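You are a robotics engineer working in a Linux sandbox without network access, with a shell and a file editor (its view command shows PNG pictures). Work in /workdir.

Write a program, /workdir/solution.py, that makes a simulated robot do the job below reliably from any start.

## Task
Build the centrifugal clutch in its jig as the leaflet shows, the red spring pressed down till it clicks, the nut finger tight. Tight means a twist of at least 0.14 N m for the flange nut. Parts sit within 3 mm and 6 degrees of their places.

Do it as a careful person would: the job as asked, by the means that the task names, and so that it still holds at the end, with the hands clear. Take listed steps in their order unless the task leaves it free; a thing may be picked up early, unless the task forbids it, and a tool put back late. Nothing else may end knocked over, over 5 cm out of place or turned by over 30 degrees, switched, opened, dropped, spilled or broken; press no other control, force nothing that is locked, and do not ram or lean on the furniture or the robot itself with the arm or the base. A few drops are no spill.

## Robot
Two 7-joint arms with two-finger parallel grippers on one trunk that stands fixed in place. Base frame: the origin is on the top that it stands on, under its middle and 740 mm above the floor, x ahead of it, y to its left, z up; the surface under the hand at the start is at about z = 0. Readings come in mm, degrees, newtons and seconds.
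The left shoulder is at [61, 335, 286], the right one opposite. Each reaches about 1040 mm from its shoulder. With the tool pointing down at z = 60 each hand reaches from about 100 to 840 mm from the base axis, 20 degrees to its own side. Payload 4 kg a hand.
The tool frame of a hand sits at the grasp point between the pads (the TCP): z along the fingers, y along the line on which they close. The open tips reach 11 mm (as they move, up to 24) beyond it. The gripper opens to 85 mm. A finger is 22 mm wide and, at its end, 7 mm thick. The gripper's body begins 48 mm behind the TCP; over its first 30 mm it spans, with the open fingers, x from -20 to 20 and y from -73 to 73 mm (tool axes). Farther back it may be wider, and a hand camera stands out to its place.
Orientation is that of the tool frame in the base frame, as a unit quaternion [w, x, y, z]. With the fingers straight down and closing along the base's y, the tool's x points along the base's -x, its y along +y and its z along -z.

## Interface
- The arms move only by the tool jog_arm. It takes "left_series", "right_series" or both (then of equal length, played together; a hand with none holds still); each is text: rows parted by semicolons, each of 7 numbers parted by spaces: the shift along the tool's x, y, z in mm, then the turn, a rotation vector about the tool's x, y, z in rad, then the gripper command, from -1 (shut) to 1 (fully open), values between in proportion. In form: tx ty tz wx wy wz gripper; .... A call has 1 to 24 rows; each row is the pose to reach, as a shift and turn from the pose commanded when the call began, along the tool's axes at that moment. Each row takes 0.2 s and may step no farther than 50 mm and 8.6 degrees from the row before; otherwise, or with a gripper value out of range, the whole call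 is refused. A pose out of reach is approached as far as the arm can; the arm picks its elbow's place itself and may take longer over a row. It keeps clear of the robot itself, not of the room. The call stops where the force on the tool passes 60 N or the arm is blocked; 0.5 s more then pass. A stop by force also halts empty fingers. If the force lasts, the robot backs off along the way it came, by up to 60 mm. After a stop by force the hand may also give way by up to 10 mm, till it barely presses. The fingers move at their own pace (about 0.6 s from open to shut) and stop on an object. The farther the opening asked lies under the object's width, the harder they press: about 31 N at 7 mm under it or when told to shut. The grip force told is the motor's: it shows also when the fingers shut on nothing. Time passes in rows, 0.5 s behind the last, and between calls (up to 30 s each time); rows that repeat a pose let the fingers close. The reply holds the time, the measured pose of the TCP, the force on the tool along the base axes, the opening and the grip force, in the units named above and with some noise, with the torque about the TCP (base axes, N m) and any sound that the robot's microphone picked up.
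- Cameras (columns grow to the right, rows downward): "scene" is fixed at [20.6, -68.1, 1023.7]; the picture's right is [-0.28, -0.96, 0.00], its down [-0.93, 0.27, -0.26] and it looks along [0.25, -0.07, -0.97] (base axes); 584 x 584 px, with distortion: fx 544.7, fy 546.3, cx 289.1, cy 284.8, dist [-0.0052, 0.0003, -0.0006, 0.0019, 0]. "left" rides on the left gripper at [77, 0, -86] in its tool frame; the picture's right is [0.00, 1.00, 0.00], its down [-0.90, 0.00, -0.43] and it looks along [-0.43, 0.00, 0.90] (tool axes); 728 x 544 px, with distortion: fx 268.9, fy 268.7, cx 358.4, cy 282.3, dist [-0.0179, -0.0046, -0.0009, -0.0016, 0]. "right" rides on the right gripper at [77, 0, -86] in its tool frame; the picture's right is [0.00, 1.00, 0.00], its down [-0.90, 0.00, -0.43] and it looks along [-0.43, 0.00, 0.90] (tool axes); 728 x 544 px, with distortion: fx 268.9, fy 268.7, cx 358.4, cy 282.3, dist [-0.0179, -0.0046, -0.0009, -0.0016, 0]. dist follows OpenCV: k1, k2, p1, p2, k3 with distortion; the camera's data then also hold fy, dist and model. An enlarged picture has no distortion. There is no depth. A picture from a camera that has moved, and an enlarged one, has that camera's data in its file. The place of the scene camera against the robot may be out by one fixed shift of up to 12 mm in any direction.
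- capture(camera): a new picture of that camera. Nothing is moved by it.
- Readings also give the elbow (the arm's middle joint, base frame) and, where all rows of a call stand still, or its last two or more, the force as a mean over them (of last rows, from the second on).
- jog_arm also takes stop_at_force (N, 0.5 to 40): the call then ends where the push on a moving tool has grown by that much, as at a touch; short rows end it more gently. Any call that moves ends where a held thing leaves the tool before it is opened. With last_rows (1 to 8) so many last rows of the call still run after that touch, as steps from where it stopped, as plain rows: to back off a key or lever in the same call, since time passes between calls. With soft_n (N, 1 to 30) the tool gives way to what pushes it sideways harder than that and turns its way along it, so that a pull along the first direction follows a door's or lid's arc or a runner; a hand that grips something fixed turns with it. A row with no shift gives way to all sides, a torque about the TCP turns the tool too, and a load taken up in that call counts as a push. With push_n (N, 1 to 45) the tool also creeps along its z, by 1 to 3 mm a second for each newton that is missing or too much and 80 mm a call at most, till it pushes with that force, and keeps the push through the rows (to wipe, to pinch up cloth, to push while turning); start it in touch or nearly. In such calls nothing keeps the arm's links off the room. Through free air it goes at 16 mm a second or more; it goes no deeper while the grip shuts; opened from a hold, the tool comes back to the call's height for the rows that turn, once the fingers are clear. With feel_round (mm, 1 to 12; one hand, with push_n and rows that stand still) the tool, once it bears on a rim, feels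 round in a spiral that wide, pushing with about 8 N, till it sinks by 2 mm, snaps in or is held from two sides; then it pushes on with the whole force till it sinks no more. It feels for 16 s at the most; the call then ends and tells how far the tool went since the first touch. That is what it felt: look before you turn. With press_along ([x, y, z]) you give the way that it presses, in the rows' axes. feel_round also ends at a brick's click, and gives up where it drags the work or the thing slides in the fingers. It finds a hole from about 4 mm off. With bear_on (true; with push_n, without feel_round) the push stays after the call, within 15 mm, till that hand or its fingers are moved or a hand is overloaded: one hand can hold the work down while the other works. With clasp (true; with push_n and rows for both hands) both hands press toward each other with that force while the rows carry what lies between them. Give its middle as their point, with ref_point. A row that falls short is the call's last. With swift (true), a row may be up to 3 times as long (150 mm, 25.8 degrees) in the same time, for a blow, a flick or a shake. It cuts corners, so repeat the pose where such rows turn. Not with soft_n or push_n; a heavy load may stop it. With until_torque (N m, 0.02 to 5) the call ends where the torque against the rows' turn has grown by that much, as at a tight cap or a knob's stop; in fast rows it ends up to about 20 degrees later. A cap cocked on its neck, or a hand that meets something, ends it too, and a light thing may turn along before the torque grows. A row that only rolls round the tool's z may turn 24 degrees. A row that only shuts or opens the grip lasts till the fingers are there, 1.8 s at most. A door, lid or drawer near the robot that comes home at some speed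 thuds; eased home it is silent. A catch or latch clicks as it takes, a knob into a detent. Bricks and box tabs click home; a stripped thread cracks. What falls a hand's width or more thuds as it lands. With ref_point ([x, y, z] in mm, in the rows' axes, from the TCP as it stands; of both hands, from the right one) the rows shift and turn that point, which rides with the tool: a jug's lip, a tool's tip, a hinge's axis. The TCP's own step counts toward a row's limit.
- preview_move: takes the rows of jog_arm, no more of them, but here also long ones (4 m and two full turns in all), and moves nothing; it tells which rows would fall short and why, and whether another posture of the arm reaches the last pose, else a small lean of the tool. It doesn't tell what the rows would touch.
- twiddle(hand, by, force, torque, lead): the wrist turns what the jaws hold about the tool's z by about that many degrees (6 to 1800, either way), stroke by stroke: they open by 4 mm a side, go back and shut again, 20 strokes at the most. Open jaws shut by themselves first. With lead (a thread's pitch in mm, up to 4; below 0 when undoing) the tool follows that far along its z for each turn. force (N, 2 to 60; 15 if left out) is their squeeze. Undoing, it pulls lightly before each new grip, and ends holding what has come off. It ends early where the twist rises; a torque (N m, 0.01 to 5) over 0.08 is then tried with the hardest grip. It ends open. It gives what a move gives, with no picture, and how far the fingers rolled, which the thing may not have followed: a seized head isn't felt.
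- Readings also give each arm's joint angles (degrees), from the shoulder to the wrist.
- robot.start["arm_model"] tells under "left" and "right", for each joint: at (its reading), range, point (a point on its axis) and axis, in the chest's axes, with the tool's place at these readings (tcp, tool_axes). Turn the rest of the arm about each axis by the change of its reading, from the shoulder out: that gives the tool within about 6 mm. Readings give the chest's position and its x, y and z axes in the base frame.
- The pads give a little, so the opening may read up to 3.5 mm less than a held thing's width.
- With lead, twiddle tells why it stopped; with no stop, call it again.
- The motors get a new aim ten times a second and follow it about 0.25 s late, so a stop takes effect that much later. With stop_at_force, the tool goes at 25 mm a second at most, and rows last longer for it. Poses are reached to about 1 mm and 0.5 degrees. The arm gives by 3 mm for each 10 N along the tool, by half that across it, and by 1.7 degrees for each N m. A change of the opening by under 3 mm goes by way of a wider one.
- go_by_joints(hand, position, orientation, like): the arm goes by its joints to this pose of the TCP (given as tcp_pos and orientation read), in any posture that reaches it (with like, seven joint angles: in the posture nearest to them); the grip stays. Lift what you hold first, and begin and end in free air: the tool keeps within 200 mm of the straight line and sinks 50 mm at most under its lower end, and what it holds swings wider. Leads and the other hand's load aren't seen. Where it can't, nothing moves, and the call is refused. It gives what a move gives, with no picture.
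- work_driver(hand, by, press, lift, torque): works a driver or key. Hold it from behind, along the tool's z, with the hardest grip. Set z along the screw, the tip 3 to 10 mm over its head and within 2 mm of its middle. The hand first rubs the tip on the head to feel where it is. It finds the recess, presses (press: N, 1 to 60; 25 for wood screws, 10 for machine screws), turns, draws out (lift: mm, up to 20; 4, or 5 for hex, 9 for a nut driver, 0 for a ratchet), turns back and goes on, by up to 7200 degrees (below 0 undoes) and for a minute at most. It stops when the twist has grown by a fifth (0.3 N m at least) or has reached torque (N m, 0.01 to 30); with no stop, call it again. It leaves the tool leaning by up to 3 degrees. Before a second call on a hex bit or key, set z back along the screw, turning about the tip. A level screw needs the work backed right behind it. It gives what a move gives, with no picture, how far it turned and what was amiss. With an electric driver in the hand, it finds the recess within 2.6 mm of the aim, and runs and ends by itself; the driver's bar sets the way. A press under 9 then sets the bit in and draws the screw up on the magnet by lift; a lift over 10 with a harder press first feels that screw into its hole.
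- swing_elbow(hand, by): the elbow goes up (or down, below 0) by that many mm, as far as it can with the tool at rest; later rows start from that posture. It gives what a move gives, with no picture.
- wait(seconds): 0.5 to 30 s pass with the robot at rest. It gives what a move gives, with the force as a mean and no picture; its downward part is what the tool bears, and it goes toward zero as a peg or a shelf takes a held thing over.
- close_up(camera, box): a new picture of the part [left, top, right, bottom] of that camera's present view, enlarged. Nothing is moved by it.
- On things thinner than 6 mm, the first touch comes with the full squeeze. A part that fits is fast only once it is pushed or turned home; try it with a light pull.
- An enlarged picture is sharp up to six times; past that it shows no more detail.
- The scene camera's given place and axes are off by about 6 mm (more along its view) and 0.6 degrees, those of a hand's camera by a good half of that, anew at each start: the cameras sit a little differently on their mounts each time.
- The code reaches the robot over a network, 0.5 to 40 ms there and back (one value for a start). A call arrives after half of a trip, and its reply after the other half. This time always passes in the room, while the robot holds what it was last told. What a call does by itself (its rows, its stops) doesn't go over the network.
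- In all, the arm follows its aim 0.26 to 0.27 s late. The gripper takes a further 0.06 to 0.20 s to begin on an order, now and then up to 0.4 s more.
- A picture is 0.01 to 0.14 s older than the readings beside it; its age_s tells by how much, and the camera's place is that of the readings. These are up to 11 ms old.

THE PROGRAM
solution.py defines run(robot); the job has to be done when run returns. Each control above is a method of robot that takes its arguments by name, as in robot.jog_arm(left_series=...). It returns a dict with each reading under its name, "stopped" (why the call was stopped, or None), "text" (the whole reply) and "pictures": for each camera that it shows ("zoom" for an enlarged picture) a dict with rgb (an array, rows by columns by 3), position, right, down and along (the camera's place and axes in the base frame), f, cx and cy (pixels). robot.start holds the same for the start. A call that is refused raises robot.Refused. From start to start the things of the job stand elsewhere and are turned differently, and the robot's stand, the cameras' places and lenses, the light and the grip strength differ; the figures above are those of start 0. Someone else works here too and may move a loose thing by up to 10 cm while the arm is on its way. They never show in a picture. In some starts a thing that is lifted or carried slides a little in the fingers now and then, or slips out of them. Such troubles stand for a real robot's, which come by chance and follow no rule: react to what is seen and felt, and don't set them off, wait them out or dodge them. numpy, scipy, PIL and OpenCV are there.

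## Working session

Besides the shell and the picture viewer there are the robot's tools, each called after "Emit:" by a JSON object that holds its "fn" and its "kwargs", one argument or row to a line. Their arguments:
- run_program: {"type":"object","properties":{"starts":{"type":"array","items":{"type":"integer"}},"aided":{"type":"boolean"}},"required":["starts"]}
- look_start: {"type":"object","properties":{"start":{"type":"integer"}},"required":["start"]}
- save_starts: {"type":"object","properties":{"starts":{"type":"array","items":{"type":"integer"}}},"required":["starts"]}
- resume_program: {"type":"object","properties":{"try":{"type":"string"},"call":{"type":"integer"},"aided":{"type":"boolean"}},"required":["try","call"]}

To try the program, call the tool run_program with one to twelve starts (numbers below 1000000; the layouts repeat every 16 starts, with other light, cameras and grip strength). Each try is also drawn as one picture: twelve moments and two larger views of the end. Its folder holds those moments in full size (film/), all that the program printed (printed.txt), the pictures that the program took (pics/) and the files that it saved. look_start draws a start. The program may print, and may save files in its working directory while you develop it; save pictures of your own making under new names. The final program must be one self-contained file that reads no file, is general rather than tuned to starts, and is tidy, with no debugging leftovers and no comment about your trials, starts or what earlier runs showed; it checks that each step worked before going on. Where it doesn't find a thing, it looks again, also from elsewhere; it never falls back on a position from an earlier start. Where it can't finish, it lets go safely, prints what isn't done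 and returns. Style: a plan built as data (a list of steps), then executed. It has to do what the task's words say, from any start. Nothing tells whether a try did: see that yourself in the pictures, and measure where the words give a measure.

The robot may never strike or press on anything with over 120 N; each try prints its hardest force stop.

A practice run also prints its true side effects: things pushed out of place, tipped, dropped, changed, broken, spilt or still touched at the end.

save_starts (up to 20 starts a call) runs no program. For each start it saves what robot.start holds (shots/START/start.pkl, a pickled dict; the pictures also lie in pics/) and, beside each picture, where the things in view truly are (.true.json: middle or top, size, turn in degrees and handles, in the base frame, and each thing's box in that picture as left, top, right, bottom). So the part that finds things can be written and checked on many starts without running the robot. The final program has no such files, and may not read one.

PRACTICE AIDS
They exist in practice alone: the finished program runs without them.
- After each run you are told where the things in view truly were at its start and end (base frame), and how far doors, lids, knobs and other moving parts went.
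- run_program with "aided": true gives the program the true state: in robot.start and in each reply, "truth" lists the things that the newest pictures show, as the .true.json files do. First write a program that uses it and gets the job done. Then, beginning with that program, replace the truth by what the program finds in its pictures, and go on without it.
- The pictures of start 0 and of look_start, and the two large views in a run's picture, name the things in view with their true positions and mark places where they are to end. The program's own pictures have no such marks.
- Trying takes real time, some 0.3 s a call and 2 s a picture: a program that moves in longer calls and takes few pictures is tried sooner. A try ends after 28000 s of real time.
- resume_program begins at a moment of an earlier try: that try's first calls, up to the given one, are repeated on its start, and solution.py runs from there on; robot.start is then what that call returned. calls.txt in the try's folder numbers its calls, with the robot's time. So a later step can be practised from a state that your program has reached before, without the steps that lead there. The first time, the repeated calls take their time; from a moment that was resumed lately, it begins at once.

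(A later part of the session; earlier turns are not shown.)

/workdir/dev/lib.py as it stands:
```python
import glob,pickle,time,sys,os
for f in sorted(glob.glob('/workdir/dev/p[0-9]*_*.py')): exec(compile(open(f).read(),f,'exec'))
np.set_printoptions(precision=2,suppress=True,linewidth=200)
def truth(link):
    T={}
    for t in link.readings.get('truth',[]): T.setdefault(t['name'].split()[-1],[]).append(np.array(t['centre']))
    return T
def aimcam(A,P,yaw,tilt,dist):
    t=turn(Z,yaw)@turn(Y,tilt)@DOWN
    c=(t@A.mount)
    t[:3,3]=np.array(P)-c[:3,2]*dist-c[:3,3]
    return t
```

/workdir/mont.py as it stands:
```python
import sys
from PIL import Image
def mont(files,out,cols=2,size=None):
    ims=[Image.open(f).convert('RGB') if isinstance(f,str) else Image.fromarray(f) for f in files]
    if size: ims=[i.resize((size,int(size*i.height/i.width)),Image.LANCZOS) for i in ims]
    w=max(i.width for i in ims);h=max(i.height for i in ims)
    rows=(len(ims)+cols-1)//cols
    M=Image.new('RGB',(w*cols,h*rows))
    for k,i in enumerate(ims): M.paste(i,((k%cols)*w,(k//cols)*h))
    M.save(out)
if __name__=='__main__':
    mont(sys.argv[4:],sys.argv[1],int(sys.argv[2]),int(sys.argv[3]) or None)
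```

```bash
cd /workdir; cat dev/p91_hands.py
```

```text
# ---------------------------------------------------------------- finding, taking and putting down

@dataclass
class Way:
    """How to take a part and where it is to go. Once it is taken, `held` is its pose in the tool's frame."""
    arm: Arm
    part: Part
    grip: Grip
    opening: float
    goal: np.ndarray
    to_jig: bool
    held: np.ndarray = None

    @property
    def width(self):
        return self.grip.pinch.width

    @property
    def load(self):
        return apply(self.held, self.part.shape.corners[::7])

    @property
    def holds(self):
        least = max(self.arm.grip + 1.2, self.width - 4.5)
        return self.arm.grip < self.width and least < self.arm.opening < self.width + 2.9

    def check_hold(self):
        if not self.holds:
            raise Trouble(f"the {self.part.name} is not in the fingers")


class Finder(Bench):
    """Keeps track of the loose parts, and of those that are on the back plate."""
    SURE = 0.5

    def __init__(self, robot):
        super().__init__(robot)
        self.wanted = PARTS
        self.doubts = []
        self.stack = []

    def screens(self):
        return [(BACK_PLATE, self.room.jig), *((part.shape, self.room.jig @ place) for part, place in self.stack)]

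    def survey(self, views):
        """Brings the list of loose things up to date with views from high up."""
        sights = [Overview(view, self.room) for view in views if view]
        self.room.marks = np.vstack([self.room.marks, *(sight.marks for sight in sights)])
        things = [thing for thing in self.room.things if not any(sight.shows(thing) for sight in sights)]
        things += [thing for sight in sights for thing in sight.things(self.wanted)]
        self.room.things = []
        for thing in sorted(things, key=lambda thing: -thing.likeness[thing.part]):
            if all(norm(thing.middle[:2] - other.middle[:2]) > max(12, 0.5 * other.radius) for other in self.room.things):
                self.room.things.append(thing)
        self.note_survey(sights)

    def inspect(self, thing, part):
        """Looks at a thing from two sides, and gives what it proves to be; None if it is no part."""
        kinds = [kind for kind, score in thing.likeness.items() if score > 0.5 * thing.likeness[part]]
        point, at_jig = thing.middle, self.room.over_jig(thing.middle)
        half = max(kind.shape.radius for kind in kinds) + 26
        views = self.two_views(point, half, but=[thing], jig=FULL if at_jig else ROUGH)
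        if not views:
            return None
        self.room.things.remove(thing)
        floor = point[2] - part.height / 2 if at_jig else self.room.floor(point)
        found = {kind: recognise(kind, point, floor, views) for kind in kinds}
        kind = max(kinds, key=lambda kind: found[kind][0])
        self.note("inspect", kind, {k.name: round(v[0], 2) for k, v in found.items()}, found[kind][1], views)
        if found[kind][0] < self.SURE:
            return None
        self.room.things.append(Thing(kind, trued(kind, found[kind][1], views), views=views))
        return self.room.things[-1]

    def search_jig(self, part):
        """A part that has fallen on the jig or close beside it, or None."""
        point = apply(self.room.jig, (0, 0, 50))
        views = self.two_views(point, 85, jig=BARE)
        taken = [apply(self.room.jig @ place, kind.shape.middle) for kind, place in self.stack]
        found = [recognise(part, point, BOARD_TOP + floor, views, 60, taken) for floor in (10, 55) if views]
        score, where = max(found, key=lambda pair: pair[0], default=(0.0, None))
        self.note("onjig", part, score, where, views)
        if score < self.SURE + 0.05 or not Overview(views[0], self.room).hue_suits(part, where):
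            return None
        self.room.things.append(Thing(part, where, views=views))
        return self.room.things[-1]

    def find(self, part):
        """A loose part of this kind, just looked at. The search begins where there is doubt, and widens."""
        doubts, self.doubts = self.doubts, []
        near_jig = any(norm(doubt[:2] - self.room.jig[:2, 3]) < 100 for doubt in doubts)
        searches = [(doubts, 0.22, near_jig), (self.board_tiles(), 0.1, True),
                    (self.table_tiles(), 0.1, False), (self.board_tiles()[::-1], 0.02, True)]
        for places, least, jig_too in searches:
            self.survey([self.overview(place) for place in places])
            tried = []
            while hopes := [thing for thing in self.room.things if thing.hope(part) > least
                            and all(norm(thing.middle - place) > 12 for place in tried)]:
                thing = max(hopes, key=lambda thing: thing.hope(part))
                tried.append(thing.middle)
                found = self.inspect(thing, part)
                if found and found.part is part:
                    return found
                if thing.solid and not found:
                    self.survey([self.overview(thing.middle)])
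            if found := jig_too and self.search_jig(part):
                return found
        raise Lost(f"no {part.name} is to be seen")


class Hands(Finder):
    """Takes loose parts and puts them down."""

    def __init__(self, robot):
        super().__init__(robot)
        self.carried = None
        self.failed_grasps = []

    def room_to_take(self, arm, thing, grip, least):
        """The opening with which the hand gets round the thing with this grip, or None."""
        tool = thing.where @ grip.tool
        before = tool @ shift(z=-30)
        if min(arm.slack(tool), arm.slack(before)) < 0:
            return None
        if any(norm(tool[:3, 3] - other[:3, 3]) < 15 and abs(tool[:3, 1] @ other[:3, 1]) > 0.93
               and tool[:3, 2] @ other[:3, 2] > 0.98 for other in self.failed_grasps[-2:]):
            return None
        sight = dict(but=[thing], jig=FULL if self.room.over_jig(thing.middle) else ROUGH)
        if self.room.clearance(arm, tool, grip.pinch.width, **sight) >= least:
            for extra in (14, 9, 5):
                opening = min(grip.pinch.width + extra, OPEN)
                if all(self.room.clearance(arm, t, opening, **sight) >= least for t in (tool, before)):
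                    return opening
        return None

    def ways_to_jig(self, thing, seats, least):
        """Ways that take the part straight to one of its seats."""
        options = [(grip.cost + 30 * rank - min(arm.slack(thing.where @ grip.tool), 30)
                    + 0.05 * np.degrees(norm(untwist(inverse(arm.pose) @ thing.where @ grip.tool)[3:])), arm, grip)
                   for rank, arm in enumerate(self.arms_for(thing.middle)) for grip in fitting_grips(thing.part)]
        for _, arm, grip in sorted(options, key=lambda option: option[0]):
            opening = self.room_to_take(arm, thing, grip, least)
            seat = opening and self.best_seat(arm, thing.part, grip, seats)
            if seat is not None:
                yield Way(arm, thing.part, grip, opening, seat, True)

    def best_seat(self, arm, part, grip, seats):
        """The seat at which a hand with this grip has most room, for the nut also to turn; None if it has none."""
        best = (-np.inf, None)
        for seat in seats:
            tool = seat @ grip.tool
            tools = [tool @ turn(Z, roll) for roll in ((0, 40, 80, 120, 155) if part is NUT else (0,))]
            slack = min(map(arm.slack, [shift(z=SHAFT_TOP + 28 - seat[2, 3]) @ tool, *tools]))
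            if slack > 0:
                room = min(self.room.clearance(arm, t, min(grip.pinch.width + 7, OPEN), jig=BARE) for t in tools)
                turning = np.degrees(norm(untwist(inverse(arm.pose) @ tool)[3:]))
                score = 20 * min(room, 2.5) + min(slack, 30) - 0.05 * turning
                if room > 0 and score > best[0]:
                    best = (score, seat)
        return best[1]

    def free_spots(self, but=()):
        """Places on the board with room all round, the best first."""
        grid = [(x, y, BOARD_TOP) for x in range(-240, 241, 20) for y in range(-100, 101, 20)]
        spots = apply(self.room.board, grid)
        room = np.minimum(self.room.bulk_distance(spots, but), cKDTree(self.room.marks).query(spots[:, :2])[0] + 4)
        cost = np.linalg.norm(spots - self.room.jig[:3, 3], axis=1) / 8 - np.minimum(room, 80) - 3 * np.minimum(room, 50)
        cost -= np.minimum(self.room.leaflet_distance(spots), 150) / 4
        chosen = []
        for spot in spots[np.argsort(cost)]:
            if len(chosen) < 4 and all(norm(spot - other) > 70 for other in chosen):
                chosen.append(spot)
        return chosen

    def ways_to_spot(self, thing, least):
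        """Ways that lay the part down afresh: upright, or so that it falls upright, or on a side nearer to that."""
        part, spots = thing.part, self.free_spots([thing])
        grips = other_grips(part, thing.where)
        tilts = [tilt for tilt in (20, 40) if tilt < part.safe_tilt] + [rest for rest in part.rests if rest > 0]
        for rest in (0, *(tilt for tilt in tilts if tilt < tilt_of(thing.where) - 40)):
            options = []
            for grip, sign in itertools.product(grips, (1, -1) if rest else (1,)):
                tipped = turn(grip.tool[:3, 1], sign * rest)
                slant = angle_between((tipped @ grip.tool)[:3, 2], -Z)
                if slant < 62 and (rest == 0 or part is not SHOE or grip.pinch.for_fitting):
                    options += [(grip.cost + 0.3 * slant + 30 * rank, arm, grip, tipped)
                                for rank, arm in enumerate(self.arms_for(thing.middle))]
            for _, arm, grip, tipped in sorted(options, key=lambda option: option[0]):
                opening = self.room_to_take(arm, thing, grip, least)
                goal = opening and self.best_spot(arm, part, grip, tipped, spots, [thing])
                if goal is not None:
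                    yield Way(arm, part, grip, opening, goal, False)

    def best_spot(self, arm, part, grip, tipped, spots, but=()):
        """Where, and turned how, the part is best laid down; None if the hand has no room for it."""
        for spot in spots:
            goals = [resting(part, turn(Z, yaw) @ tipped, spot, BOARD_TOP) for yaw in range(0, 360, 30)]
            for goal in sorted(goals, key=lambda goal: -arm.slack(goal @ grip.tool))[:5]:
                tool = shift(z=2.5) @ goal @ grip.tool
                openings = (grip.pinch.width, min(grip.pinch.width + 12, OPEN))
                if min(arm.slack(tool), arm.slack(shift(z=60) @ tool)) > 5 and all(
                        self.room.clearance(arm, tool, opening, but=but) > 0 for opening in openings):
                    return goal
        return None

    def ways(self, thing, seats):
        """Ways to take a thing: those with room to spare first, and of them those that go straight to the jig."""
        thin = thing.part.height < 6
        for least in (-1.0 if thin else 0.0, -1.8, -4.0):
            if tilt_of(thing.where) < 45:
                yield from itertools.islice(self.ways_to_jig(thing, seats, least), 5)
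            yield from itertools.islice(self.ways_to_spot(thing, least), 8)

    def come_over(self, thing, seats):
        """Chooses a way, brings the hand over the thing and measures it once more."""
        part = thing.part
        for way in self.ways(thing, seats):
            tool = thing.where @ way.grip.tool
            way.arm.grip = way.opening
            if self.room.travel(way.arm, shift(z=12) @ tool @ shift(z=-22), but=[thing], then=[tool]):
                break
        else:
            self.failed_grasps.clear()
            raise Trouble(f"neither hand can get at the {part.name}")
        view = way.arm.photo(thing.middle, part.shape.radius + 14)
        seen = fit(part.shape, thing.where, [view], shifts=(1, 1, 0.3), turns=(0.5, 0.5, 2))
        score = agreement(part.shape, seen, [view])
        self.note("before", part, f"{way.arm.name} jig={way.to_jig} open={way.opening} {yaw_and_lean(tool)} {score:.2f}", seen, [view])
        if score < self.SURE - 0.12:
            raise Trouble(f"the {part.name} is no longer where it was")
        views = [*thing.views, view]
        return way, trued(part, fit(part.shape, seen, views, FINE[2:]), views)

    def take(self, thing, seats):
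        """Takes a part and lifts it; gives the way that was chosen."""
        self.doubts = [thing.middle]
        way, where = self.come_over(thing, seats)
        arm, tool = way.arm, where @ way.grip.tool
        on_floor = self.room.ground_distance(apply(where, [way.grip.pinch.point]))[0] < 3
        self.room.things.remove(thing)
        self.carried, way.held = way, inverse(way.grip.tool)
        self.failed_grasps.append(tool)
        arm.go_exactly(tool @ shift(z=-22))
        closing = tip_depth(way.width) - tip_depth(way.opening)
        ahead = (tool[:3, 3] - arm.pose[:3, 3]) @ tool[:3, 2] + on_floor * (closing + 3)
        touched = arm.feel_way(ahead * tool[:3, 2], 4)
        short = (tool[:3, 3] - arm.pose[:3, 3]) @ tool[:3, 2]
        self.say("   descent", touched, round(short, 2), on_floor, arm.reading("contact_force"), untwist(inverse(tool) @ arm.pose)[:3])
        if touched and short > 2.5:
            raise Trouble(f"the fingers met something beside the {way.part.name}")
        if on_floor and closing > 1.5:
            arm.jog([(0, 0, 0.8 - closing, 0, 0, 0)])
        arm.set_grip(way.width - way.part.squeeze)
        way.held = inverse(arm.pose) @ where
        way.held[1, 3] -= apply(way.held, way.grip.pinch.point)[1]
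        self.say("   closed", arm.opening, way.width, arm.reading("gripper_force"), arm.reading("contact_force"))
        way.check_hold()
        self.lift(way)
        self.doubts, self.failed_grasps = [], []
        return way

    def lift(self, way):
        """Lifts a held part, but lets go of one that is stuck."""
        if way.arm.feel_way(7 * Z, 6, pace=1.5):
            self.let_go(way)
            raise Trouble(f"the {way.part.name} doesn't come up")
        self.back_off(way)
        way.check_hold()

    def back_off(self, way):
        """Draws the hand back and up, till it and its load are clear of the table's things and of the shaft."""
        arm = way.arm
        back = arm.pose @ shift(z=-12)
        lowest = apply(back, np.vstack([(0, 0, 24), *(way.load if way.holds else ())]))[:, 2].min()
        top = BOARD_TOP + SHAFT_TOP + 12 if self.room.over_jig(back[:3, 3]) else 0
        arm.follow([back, shift(z=max(33, top - lowest)) @ back], pace=15)

    def let_go(self, way, extra=7):
        if self.carried:
            way.arm.set_grip(max(way.width + extra, way.arm.opening))
        self.carried = None
        self.back_off(way)

    def see_in_hand(self, way):
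        """Measures how the part sits in the fingers. One picture tells little of its distance, so that is changed
        only if the part has plainly slid."""
        part, shape = way.part, way.part.shape
        view = way.arm.photo(apply(way.arm.pose @ way.held, shape.middle), shape.radius + 20)
        view.screens += self.screens()
        axes, felt = view.tool[:3, :3], view.tool @ way.held
        starts = [felt] + [pose(axes @ (x, 0, z)) @ felt for x, z in ((4, 0), (-4, 0), (0, 5))]
        free = [fit(shape, start, [view], COARSE + FINE, shifts=(4, 0.4, 4), turns=(1, 8, 6), axes=axes) for start in starts]
        free = max(free, key=lambda where: agreement(shape, where, [view]))
        middle, ray = apply(felt, shape.middle), unit(apply(felt, shape.middle) - view.eye)
        spin = heading((inverse(felt) @ free)[:3, 0])
        spun = felt @ shift(*shape.middle) @ turn(Z, spin) @ shift(*-shape.middle)
        kept = fit(shape, spun, [view], shifts=(0.6, 0.4, 0.1), turns=(0.2, 0.3, 1.5), axes=axes)
        across = norm(np.cross(apply(free, shape.middle) - middle, ray))
        tipped = angle_between(free[:3, 2], felt[:3, 2])
        scores = [agreement(shape, where, [view]) for where in (kept, free)]
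        slid = (across > 1.2 or tipped > 3) and scores[1] > scores[0] + 0.03
        self.say("   in hand", np.round(scores, 2), f"across {across:.1f} tipped {tipped:.1f} spin {spin:.1f} slid {slid}", *(axes.T @ (apply(w, shape.middle) - middle) for w in (kept, free)), way.arm.opening)
        if max(scores) > 0.35:
            way.held = inverse(view.tool) @ (free if slid else kept)
        self.note("held", part, "", view.tool @ way.held, [view])

    def carry(self, way, where, then):
        """Takes the held part to a pose from which it can go on to another, and looks at it there."""
        if not self.room.travel(way.arm, where @ inverse(way.held), way.load, then=[then @ inverse(way.held)]):
            raise Trouble(f"there is no clear way for the {way.part.name}")
        way.check_hold()
        self.see_in_hand(way)

    def lay_down(self, way):
        """Lays a held part on its free spot."""
        arm = way.arm
        self.carry(way, shift(z=25) @ way.goal, way.goal)
        arm.go_exactly(shift(z=10) @ way.goal @ inverse(way.held))
        arm.feel_way(-14 * Z, 3, pace=1.5)
        way.check_hold()
        self.room.things.append(Thing(way.part, arm.pose @ way.held))
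        self.let_go(way, 12)

    def recover(self):
        """Gets the hand clear after a trouble. A part that it still holds is laid down."""
        way = self.carried
        if way is None:
            return
        try:
            if way.holds:
                self.lift(way)
                tipped = pose(rotation=way.goal[:3, :3])
                way.goal = self.best_spot(way.arm, way.part, way.grip, tipped, self.free_spots())
                way.to_jig = False
                if way.goal is not None:
                    return self.lay_down(way)
        except (Trouble, self.link.Refused) as trouble:
            print(f"Laying the {way.part.name} down: {trouble}.")
        if way.holds:
            way.arm.feel_way(-apply(way.arm.pose, way.load)[:, 2].min() * Z, 4, pace=5)
        self.doubts = [way.arm.pose[:3, 3] * (1, 1, 0)]
        self.let_go(way)
```

```bash
cd /workdir; cat dev/p92_build.py; cat dev/debug.py dev/resume.py; cat log.sh
```

```text
# ---------------------------------------------------------------- building

@dataclass
class Step:
    """One part to fit. Heights are those of its underside over the board: `seat` when it is home, `entry` where it
    meets its pin or the shaft. It is on once it is less than `on` over its seat. `turns` are the ways it may face,
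    and `finish` names what is done to it then."""
    name: str
    part: Part
    seat: float
    entry: float
    on: float
    turns: tuple
    finish: str = "release"


class Builder(Hands):
    """Carries out the steps of a plan."""
    ROUNDS = 12

    def seats(self, step):
        taken = [heading(place[:3, 0]) for part, place in self.stack if part is step.part]
        return [self.room.jig @ turn(Z, yaw) @ shift(z=step.seat) for yaw in step.turns
                if all(abs(wrap(yaw - other)) > 30 for other in taken)]

    def do(self, step):
        """Fits one part, and tries again when something goes wrong."""
        way = None
        for _ in range(self.ROUNDS):
            try:
                upset, way = way, None
                self.recover()
                if upset and upset.to_jig and self.room.over_jig(upset.arm.pose[:3, 3]):
                    if self.confirm(step, upset, step.finish == "release", felt_on=False):
                        return
                way = self.take(self.find(step.part), self.seats(step))
                if way.to_jig:
                    self.put_on(step, way)
                    if self.confirm(step, way, getattr(self, step.finish)(way), felt_on=True):
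                        return
                else:
                    self.lay_down(way)
                way = None
            except (Trouble, self.link.Refused) as trouble:
                print(f"{step.name}: {trouble}.")
        raise Lost(f"the {step.name} doesn't go on")

    def see_pins(self, way):
        """Measures the back plate with the camera of the hand that is over it."""
        view = way.arm.photo(apply(self.room.jig, (0, 0, 65)), 50)
        view.screens += self.screens()[1:] + [(way.part.shape, view.tool @ way.held)]
        jig = fit(BACK_PLATE, self.room.jig, [view], shifts=(1, 1, 0), turns=(0, 0, 2))
        self.say("   jig", untwist(inverse(self.room.jig) @ jig) * [1, 1, 1, 57, 57, 57], agreement(BACK_PLATE, jig, [view]))
        if agreement(BACK_PLATE, jig, [view]) > 0.42:
            way.goal = jig @ inverse(self.room.jig) @ way.goal
            self.room.jig = jig

    def put_on(self, step, way):
        """Lowers the held part on its pins or on the shaft, feeling round for them if it bears on their ends."""
        arm = way.arm

        def part_at(height):
            return shift(z=height - step.seat) @ way.goal

        def gap():
            way.check_hold()
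            return apply(arm.pose @ way.held, way.part.shape.middle)[2] - apply(way.goal, way.part.shape.middle)[2]

        for spiral in (3, 4, 6):
            self.carry(way, part_at(SHAFT_TOP + 14), way.goal)
            if self.room.clearance(arm, way.goal @ inverse(way.held), way.width, jig=BARE) < -2.5:
                raise Trouble(f"the {way.part.name} has slid too far in the fingers")
            if step.turns == THIRDS:
                self.see_pins(way)
            if step.entry < SHAFT_TOP:
                arm.go_exactly(part_at(SHAFT_TOP + 6) @ inverse(way.held))
            arm.go_exactly(part_at(step.entry + 3) @ inverse(way.held))
            touched = arm.feel_way(-(gap() + 2) * Z, 5)
            self.say("   down", touched, round(gap(), 2), arm.reading("contact_force"), untwist(inverse(part_at(step.seat + gap()) @ inverse(way.held)) @ arm.pose) * [1, 1, 1, 57, 57, 57])
            for _ in range(2):
                if gap() > step.on:
                    arm.feel_round(spiral)
                    self.say("   round", round(gap(), 2))
            if gap() < step.on:
                return
            self.lift(way)
        raise Trouble(f"the {way.part.name} doesn't slide on")

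    def release(self, way):
        self.let_go(way)
        return True

    def press(self, way):
        """Presses the spring down, harder each time; tells whether it has clicked home."""
        for force in (10, 22, 36):
            if not self.link.latched:
                way.arm.feel_way(-(1.5 + 0.3 * force) * Z, force, pace=1)
                self.say("   press", force, way.arm.pose[:3, 3])
        self.let_go(way)
        return self.link.latched

    def screw(self, way):
        """Runs the nut down its thread; tells whether it is tight, that is, has stood the twist twice."""
        self.carried, stood = None, 0
        for _ in range(7):
            reply = self.link.call("twiddle", hand=way.arm.name, by=1800, lead=THREAD_PITCH, torque=NUT_TORQUE)
            self.say("   twiddle", reply["text"])
            stood = stood + 1 if "rose to the torque" in reply["text"] else 0
            if stood == 2 or way.arm.opening < way.width - 5:
                break
        way.arm.set_grip(way.width + 16)
        self.back_off(way)
        return stood == 2

    def seen_at(self, part, seat, least):
        """How the part lies at its seat or over it; None if the pictures agree less than `least` with that."""
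        shape = part.shape
        views = self.two_views(apply(seat, shape.middle), shape.radius + 20, jig=BARE)
        for view in views:
            view.screens += self.screens()
        best = (least, None)
        for height, yaw in itertools.product((0, 4, 8, 13), (0, 20, 40) if part is NUT else (0,)) if views else ():
            where = fit(shape, shift(z=height) @ seat @ turn(Z, yaw), views, COARSE[1:] + FINE, (2, 2, 3), (5, 5, 6))
            score = agreement(shape, where, views)
            self.say("   seen", height, round(score, 2), apply(where, shape.middle) - apply(seat, shape.middle), round(tilt_of(where), 1), round(heading((inverse(seat) @ where)[:3, 0]), 1))
            if score - 0.05 * (height > 0) > best[0]:
                best = (score, where)
        self.note("seated", part, best[0], best[1], views)
        return best[1]

    def confirm(self, step, way, fast, felt_on):
        """Checks that the part is home and fast, and goes back to it if not. Tells whether the step is done."""
        part, seat = step.part, way.goal
        for last in (False, False, True):
            where = self.seen_at(part, seat, 0.42 if felt_on else 0.55)
            if where is None and not (felt_on and fast):
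                return False
            where = seat if where is None else where
            off = apply(where, part.shape.middle) - apply(seat, part.shape.middle)
            rise = apply(where, part.shape.corners)[:, 2].max() - apply(seat, part.shape.corners)[:, 2].max()
            self.doubts = []
            if fast and max(norm(off), rise - 0.7) < (2.8 if last else 2.0):
                self.stack.append((part, inverse(self.room.jig) @ seat))
                self.room.built.append(Thing(part, seat))
                return True
            if last or norm(off[:2]) > 4:
                break
            print(f"{step.name}: it isn't home yet.")
            self.come_back(way, shift(z=off[2]) @ seat)
            fast = getattr(self, step.finish)(way)
        if part is NUT and norm(off) < 7:
            raise Lost("the nut is on its thread, but doesn't come down tight")
        self.room.things.append(Thing(part, where))
        return False

    def come_back(self, way, where):
        """Brings the fingers round the nut again, or their tips down on any other part."""
        arm, tool = way.arm, where @ way.grip.tool
        arm.grip = way.width + 10 if way.part is NUT else max(way.width - 7, 13.5)
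        if not self.room.travel(arm, shift(z=max(BOARD_TOP + SHAFT_TOP + 38 - tool[2, 3], 30)) @ tool, then=[tool]):
            raise Trouble(f"there is no way back to the {way.part.name}")
        arm.go_exactly(shift(z=22) @ tool)
        arm.feel_way(-22 * Z, 5 if way.part is NUT else 10)

    def clear_hands(self):
        self.recover()
        for arm in self.arms:
            arm.grip = OPEN
            if norm(arm.pose[:3, 3] - arm.home[:3, 3]) > 15:
                self.room.travel(arm, arm.home)


ANY_TURN = tuple(range(0, 360, 15))
PLAN = [
    Step("first shoe", SHOE, PLATE_TOP, TALL_PIN_TOP, 6.3, THIRDS),
    Step("second shoe", SHOE, PLATE_TOP, TALL_PIN_TOP, 6.3, THIRDS),
    Step("third shoe", SHOE, PLATE_TOP, TALL_PIN_TOP, 6.3, THIRDS),
    Step("red spring", SPRING, 49.3, TALL_PIN_TOP, 2.5, ANY_TURN, "press"),
    Step("cover", COVER, HUB_TOP, SHAFT_TOP, 4, THIRDS),
    Step("spacer", SPACER, 57.6, SHAFT_TOP, 3, ANY_TURN),
    Step("bush", BUSH, 65.5, SHAFT_TOP, 3, ANY_TURN),
    Step("drum", DRUM, 40.0, SHAFT_TOP - 25, 3, ANY_TURN),
    Step("washer", WASHER, 83.5, SHAFT_TOP, 5, ANY_TURN),
    Step("flange nut", NUT, 86.0, SHAFT_TOP, 9, ANY_TURN, "screw"),
]


def run(robot):
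    builder, todo = Builder(robot), list(PLAN)
    try:
        builder.survey(builder.learn_place())
        while todo:
            builder.wanted = [part for part in PARTS if any(step.part is part for step in todo)]
            builder.say("==", todo[0].name)
            builder.do(todo[0])
            print(f"Done: {todo.pop(0).name}.")
    except (Trouble, Lost, robot.Refused) as trouble:
        print(f"Stopped, as {trouble}. Not done: {', '.join(step.name for step in todo)}.")
    try:
        builder.clear_hands()
    except (Trouble, robot.Refused) as trouble:
        print(f"The hands aren't parked: {trouble}.")
import re,traceback
T0=time.time()
import builtins
def log(*a):
    with open('log.txt','a') as f: builtins.print(*a,file=f)
def print(*a,**k):
    if sys._getframe(1).f_code.co_name not in('note','note_survey','say','call') or 'FakeRobot' in globals(): builtins.print(*a,**k)
    if 'FakeRobot' not in globals(): log(*a)
def draw(view,items):
    im=view.rgb.copy()
    for sh,wh in items:
        _,px,_=view.outline(sh,wh)
        for p in px: cv2.circle(im,(int(round(p[0]*16)),int(round(p[1]*16))),14,(0,255,255),-1,cv2.LINE_AA,4)
    return im
def dump(v): return {k:x for k,x in v.__dict__.items() if k not in('tones','screens')}
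COUNT=[0];CALLS=[0]
def tdump(t): return (t.part.name,t.where,{p.name:v for p,v in t.likeness.items()})
def state(self):
    room=self.room
    return dict(board=room.board,jig=room.jig,leaflet=room.leaflet,marks=room.marks,things=[tdump(t) for t in room.things],home=[a.home for a in self.arms],corr=[a.correction for a in self.arms],told=[(a.told_mount,a.lever) for a in self.arms],stack=[(p.name,w) for p,w in self.stack],grip=[a.grip for a in self.arms],readings={k:v for k,v in self.link.readings.items() if k not in('pictures','truth')},lens=[{k:(v if k!='rgb' else v.shape) for k,v in a.lens.items()} for a in self.arms])
def restore(self,S):
    P={p.name:p for p in PARTS};room=self.room
    room.board,room.jig,room.leaflet,room.marks=S['board'],S['jig'],S['leaflet'],S['marks']
    room.things=[Thing(P[n],w,{P[k]:v for k,v in L.items()}) for n,w,L in S['things']]
    for k,a in enumerate(self.arms):
        a.home=S['home'][k];a.correction=S['corr'][k];a.told_mount,a.lever=S['told'][k];a.grip=S['grip'][k]
    self.stack=[(P[n],w) for n,w in S['stack']];room.built=[Thing(p,room.jig@w) for p,w in self.stack]
def note(self,what,part,text,where,views):
    COUNT[0]+=1
    mid=None if where is None else apply(where,part.shape.middle).round(1)
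    print(f'{COUNT[0]:3d} c{CALLS[0]} t{time.time()-T0:.0f} {what} {part.name} {text} at',mid,'tilt',None if where is None else round(tilt_of(where),1))
    if not views: return
    ims=[draw(v,[] if where is None else [(part.shape,where)]) for v in views]
    h=min(i.shape[0] for i in ims)
    cv2.imwrite(f'n{COUNT[0]:03d}_{what}_{part.name}.jpg',np.hstack([i[:h] for i in ims])[...,::-1])
    pickle.dump(dict(views=[dump(v) for v in views],where=where,part=part.name,state=state(self)),open(f'n{COUNT[0]:03d}_{what}_{part.name}.pkl','wb'))
def note_survey(self,sights):
    if not sights: return
    COUNT[0]+=1
    print(f'{COUNT[0]:3d} c{CALLS[0]} t{time.time()-T0:.0f} survey {len(sights)}:','; '.join(f'{t.part.name} {t.likeness[t.part]:.2f} {t.middle.round().astype(int)}' for t in self.room.things if t.likeness[t.part]>0.2))
    ims=[]
    for o in sights:
        v=o.view;im=v.rgb.copy()
        for t in self.room.things:
            p=v.project(t.middle)
            if v.shows(p): cv2.putText(im,f'{t.part.name[:4]}{t.likeness[t.part]:.2f}',(int(p[0])-30,int(p[1])-20),0,0.55,(255,255,0),2)
        ims.append(cv2.resize(im,(728,544)))
    while len(ims)>1 and len(ims)%3: ims.append(ims[0]*0)
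    cv2.imwrite(f'n{COUNT[0]:03d}_survey.jpg',np.vstack([np.hstack(ims[k:k+3]) for k in range(0,len(ims),3)])[...,::-1])
    pickle.dump(dict(views=[dump(o.view) for o in sights],state=state(self)),open(f'n{COUNT[0]:03d}_survey.pkl','wb'))
def say(self,*a):
    a=[' | '.join(l for l in x.splitlines() if not re.match(r'(left|right)_(tcp|orient|joint|elbow|gripper|contact)|chest|time_s',l)) if isinstance(x,str) else (np.round(x,2) if isinstance(x,(np.ndarray,float)) else x) for x in a]
    print(*a,f'c{CALLS[0]}')
    if a[0]=='==': pickle.dump(state(self),open(f'state{CALLS[0]:04d}.pkl','wb'))
Bench.note=note;Bench.note_survey=note_survey;Bench.say=say
_call=Link.call
def call(self,name,**a):
    r=_call(self,name,**a);CALLS[0]+=1
    for l in r['text'].splitlines():
        if 'heard' in l: print('   !!',l,f'c{CALLS[0]}')
    if r.get('stopped') and 'as much as was asked' not in r['stopped']: print('   !!',name,r['stopped'],f'c{CALLS[0]}')
    if name=='preview_move' and 'every row' not in r['text']: print('   !!',r['text'][:200],f'c{CALLS[0]}')
    return r
Link.call=call
def resumed(robot,f):
    S=pickle.load(open(f,'rb'));S=S.get('state',S)
    class R:
        Refused=robot.Refused
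        def __getattr__(s,k): return getattr(robot,k)
    r=R();st=dict(S['readings']);st.update({k:v for k,v in robot.start.items() if k!='pictures'})
    st['pictures']={n:dict(l,rgb=np.zeros(l['rgb'],np.uint8)) for n,l in zip(('left','right'),S['lens'])}
    r.start=st
    b=Builder(r);restore(b,S);CALLS[0]=int(re.findall(r'\d+',f)[-1])
    return b
def run_from(robot,f,count=10):
    b=resumed(robot,f);todo=PLAN[len(b.stack):]
    try:
        for k in range(min(count,len(todo))):
            b.wanted=[p for p in PARTS if any(s.part is p for s in todo[k:])]
            b.say('==',todo[k].name);b.do(todo[k]);print('Done')
    except (Trouble,Lost) as t: print('STOP',t)
    b.clear_hands()
#!/bin/bash
sed -E 's/(left|right)_//g; s/array//g; s/np.float64//g; s/  +/ /g; s/ \(the readings are from after the stop\)//; s/; the commanded pose is now the measured one//' runs/$1/$(test -f runs/$1/log.txt && echo log.txt || echo printed.txt) | grep -v -E '^ seen (4|8|13) ' | cut -c1-${2:-170}
```

```bash
cd /workdir; cat dev/fake.py; cat /tmp/h.py; ./log.sh 014_start18 | tail -40
```

```text
import os
os.environ["OMP_NUM_THREADS"]="1";os.environ["OPENBLAS_NUM_THREADS"]="1"
exec(open('/workdir/dev/lib.py').read())
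import json
sys.path.insert(0,'/workdir')
from mont import mont
class FakeRobot:
    class Refused(Exception): pass
    def __init__(s,n): s.start=pickle.load(open(f'/workdir/shots/{n}/start.pkl','rb'))
def true_things(s):
    T={}
    for c in('scene','left','right'):
        try: d=json.load(open(f'/workdir/shots/{s}/pics/000_{c}.true.json'))
        except: continue
        for t in d['things']: T[(t['name'],tuple(t['centre']))]=t
    return list(T.values())
def mkview(d):
    v=View.__new__(View);v.__dict__.update(d);v.tones={};v.screens=[];return v
def survey(s):
    f=sorted(glob.glob(f'/workdir/runs/*_start{s}/S.pkl'))[-1]
    D=pickle.load(open(f,'rb'));D['views']=[mkview(d) for d in D['views']];return D
def draw(view,items):
    im=view.rgb.copy()
    for sh,wh in items:
        _,px,_=view.outline(sh,wh)
        for p in px: cv2.circle(im,(int(round(p[0]*16)),int(round(p[1]*16))),14,(0,255,255),-1,cv2.LINE_AA,4)
    return im
cv2.setNumThreads(1)
exec(open('/workdir/dev/debug.py').read())
def load(f):
    f=glob.glob('/workdir/runs/'+f)[0];D=pickle.load(open(f,'rb'));S=D.get('state',D)
    b=Builder(FakeRobot(int(re.search(r'start(\d+)',f).group(1))%16));b.link.readings.update(S['readings']);restore(b,S)
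    if 'views' in D: D['views']=[mkview(d) for d in D['views']]
    return b,D
P={p.name:p for p in PARTS}
STEP={s.part:s for s in PLAN}
exec(open('/workdir/dev/fake.py').read())
def show(g):
    t=time.time();p=next(g,None);print('   ',None if p is None else [tuple(t[:3,3].round().astype(int).tolist()) for t in p[::3]],round(time.time()-t,1))
for f,k in (('014_start29/n021*pkl',0),('014_start22/n037*pkl',1),('014_start24/n029*pkl',1)):
    b,D=load(f);arm=b.arms[k];print(f);show(b.room.routes(arm,arm.home))
for f,k in (('014_start18/n011*pkl',1),('014_start23/n041*pkl',0),('014_start24/n032*pkl',0),('014_start25/n044*pkl',0),('014_start30/n041*pkl',0)):
    b,D=load(f);arm=b.arms[k];part=P[D['part']];print(f)
    b.room.things=[t for t in b.room.things if norm(t.middle-apply(D['where'],part.shape.middle))>15]
    th=Thing(part,D['where']);way=next(w for w in b.ways(th,b.seats(STEP[part])) if w.arm is arm)
    start=shift(z=40)@th.where@way.grip.tool@shift(z=-12);arm.grip=way.width-10;way.held=inverse(way.grip.tool)
    q=Rotation.from_matrix(start[:3,:3]).as_quat();b.link.readings[arm.name+'_tcp_pos']=start[:3,3];b.link.readings[arm.name+'_orientation']=np.roll(q,1)
    goal=shift(z=SHAFT_TOP+14-STEP[part].seat if way.to_jig else 25)@way.goal@way.grip.tool
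    show(b.room.routes(arm,goal,way.load))
 seen 0 0.57 [-0.42 -0.12 -1.13] 0.2 0.1 c265
 23 c265 t2219 seated spring 0.574830068709098 at [269.9 -0.1 64.4] tilt 0.2
Done: red spring.
== cover c265
 24 c271 t2237 inspect cover {'cover': 0.76} at [227. 219.9 25.3] tilt 1.8
cover: the left arm can't get out of the way.
 25 c274 t2267 survey 1: spacer 0.92 [ 338 -219 18]; washer 0.90 [ 211 -228 27]; bush 0.85 [124 76 9]; cover 0.53 [223 219 16]; nut 0.37 [ 453 -110 6]; shoe 0.28 [ 50 -54
 26 c280 t2293 inspect cover {'cover': 0.77} at [227.1 220.1 24.6] tilt 0.9
cover: the left arm can't get out of the way.
 27 c283 t2313 survey 1: spacer 0.92 [ 338 -219 18]; washer 0.90 [ 211 -228 27]; cover 0.69 [227 220 16]; bush 0.68 [135 82 23]; nut 0.37 [ 453 -110 6]; shoe 0.28 [ 50 -5
 28 c289 t2336 inspect cover {'cover': 0.77} at [227.1 220.2 24.4] tilt 0.8
cover: the left arm can't get out of the way.
 29 c292 t2360 survey 1: spacer 0.92 [ 338 -219 18]; washer 0.90 [ 211 -228 27]; cover 0.72 [227 220 17]; bush 0.64 [135 83 23]; nut 0.37 [ 453 -110 6]; shoe 0.28 [ 50 -5
 30 c298 t2380 inspect cover {'cover': 0.77} at [227. 220. 24.7] tilt 0.9
cover: the left arm can't get out of the way.
 31 c301 t2407 survey 1: spacer 0.92 [ 338 -219 18]; washer 0.90 [ 211 -228 27]; cover 0.71 [227 220 16]; bush 0.65 [135 83 23]; nut 0.37 [ 453 -110 6]; shoe 0.28 [ 50 -5
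 32 c308 t2427 inspect cover {'cover': 0.77} at [227. 220. 24.9] tilt 1.0
cover: the left arm can't get out of the way.
 33 c311 t2445 survey 1: spacer 0.92 [ 338 -219 18]; washer 0.90 [ 211 -228 27]; cover 0.71 [227 220 16]; bush 0.66 [135 83 23]; nut 0.37 [ 453 -110 6]; shoe 0.28 [ 50 -5
 34 c318 t2466 inspect cover {'cover': 0.77} at [227.1 220. 24.4] tilt 0.8
cover: the left arm can't get out of the way.
 35 c321 t2491 survey 1: spacer 0.92 [ 338 -219 18]; washer 0.90 [ 211 -228 27]; cover 0.70 [227 220 16]; bush 0.65 [135 82 23]; nut 0.37 [ 453 -110 6]; shoe 0.28 [ 50 -5
 36 c328 t2509 inspect cover {'cover': 0.76} at [227.2 220.2 24.9] tilt 0.9
cover: the left arm can't get out of the way.
 37 c331 t2539 survey 1: spacer 0.92 [ 338 -219 18]; washer 0.90 [ 211 -228 27]; cover 0.71 [227 220 17]; bush 0.68 [135 83 23]; nut 0.37 [ 453 -110 6]; shoe 0.28 [ 50 -5
 38 c338 t2560 inspect cover {'cover': 0.77} at [227.1 220.1 24.2] tilt 0.7
cover: the left arm can't get out of the way.
 39 c341 t2585 survey 1: spacer 0.92 [ 338 -219 18]; washer 0.90 [ 211 -228 27]; cover 0.72 [227 220 17]; bush 0.69 [135 83 23]; nut 0.37 [ 453 -110 6]; shoe 0.28 [ 50 -5
 40 c348 t2602 inspect cover {'cover': 0.75} at [227. 220. 23.9] tilt 0.6
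cover: the left arm can't get out of the way.
 41 c351 t2630 survey 1: spacer 0.92 [ 338 -219 18]; washer 0.90 [ 211 -228 27]; cover 0.73 [227 220 16]; bush 0.69 [135 83 23]; nut 0.37 [ 453 -110 6]; shoe 0.28 [ 50 -5
 42 c358 t2652 inspect cover {'cover': 0.77} at [227. 220. 24.2] tilt 0.6
cover: the left arm can't get out of the way.
 43 c361 t2681 survey 1: spacer 0.92 [ 338 -219 18]; washer 0.90 [ 211 -228 27]; cover 0.70 [227 220 16]; bush 0.69 [135 83 23]; nut 0.37 [ 453 -110 6]; shoe 0.28 [ 50 -5
 44 c368 t2698 inspect cover {'cover': 0.77} at [227. 220. 24.2] tilt 0.5
cover: the left arm can't get out of the way.
 45 c371 t2712 survey 1: spacer 0.92 [ 338 -219 18]; washer 0.90 [ 211 -228 27]; cover 0.72 [227 220 16]; bush 0.68 [135 83 23]; nut 0.37 [ 453 -110 6]; shoe 0.28 [ 50 -5
 46 c378 t2728 inspect cover {'cover': 0.77} at [227.2 220.1 24.5] tilt 0.9
cover: the left arm can't get out of the way.
Stopped, as the cover doesn't go on. Not done: cover, spacer, bush, drum, washer, flange nut.
```

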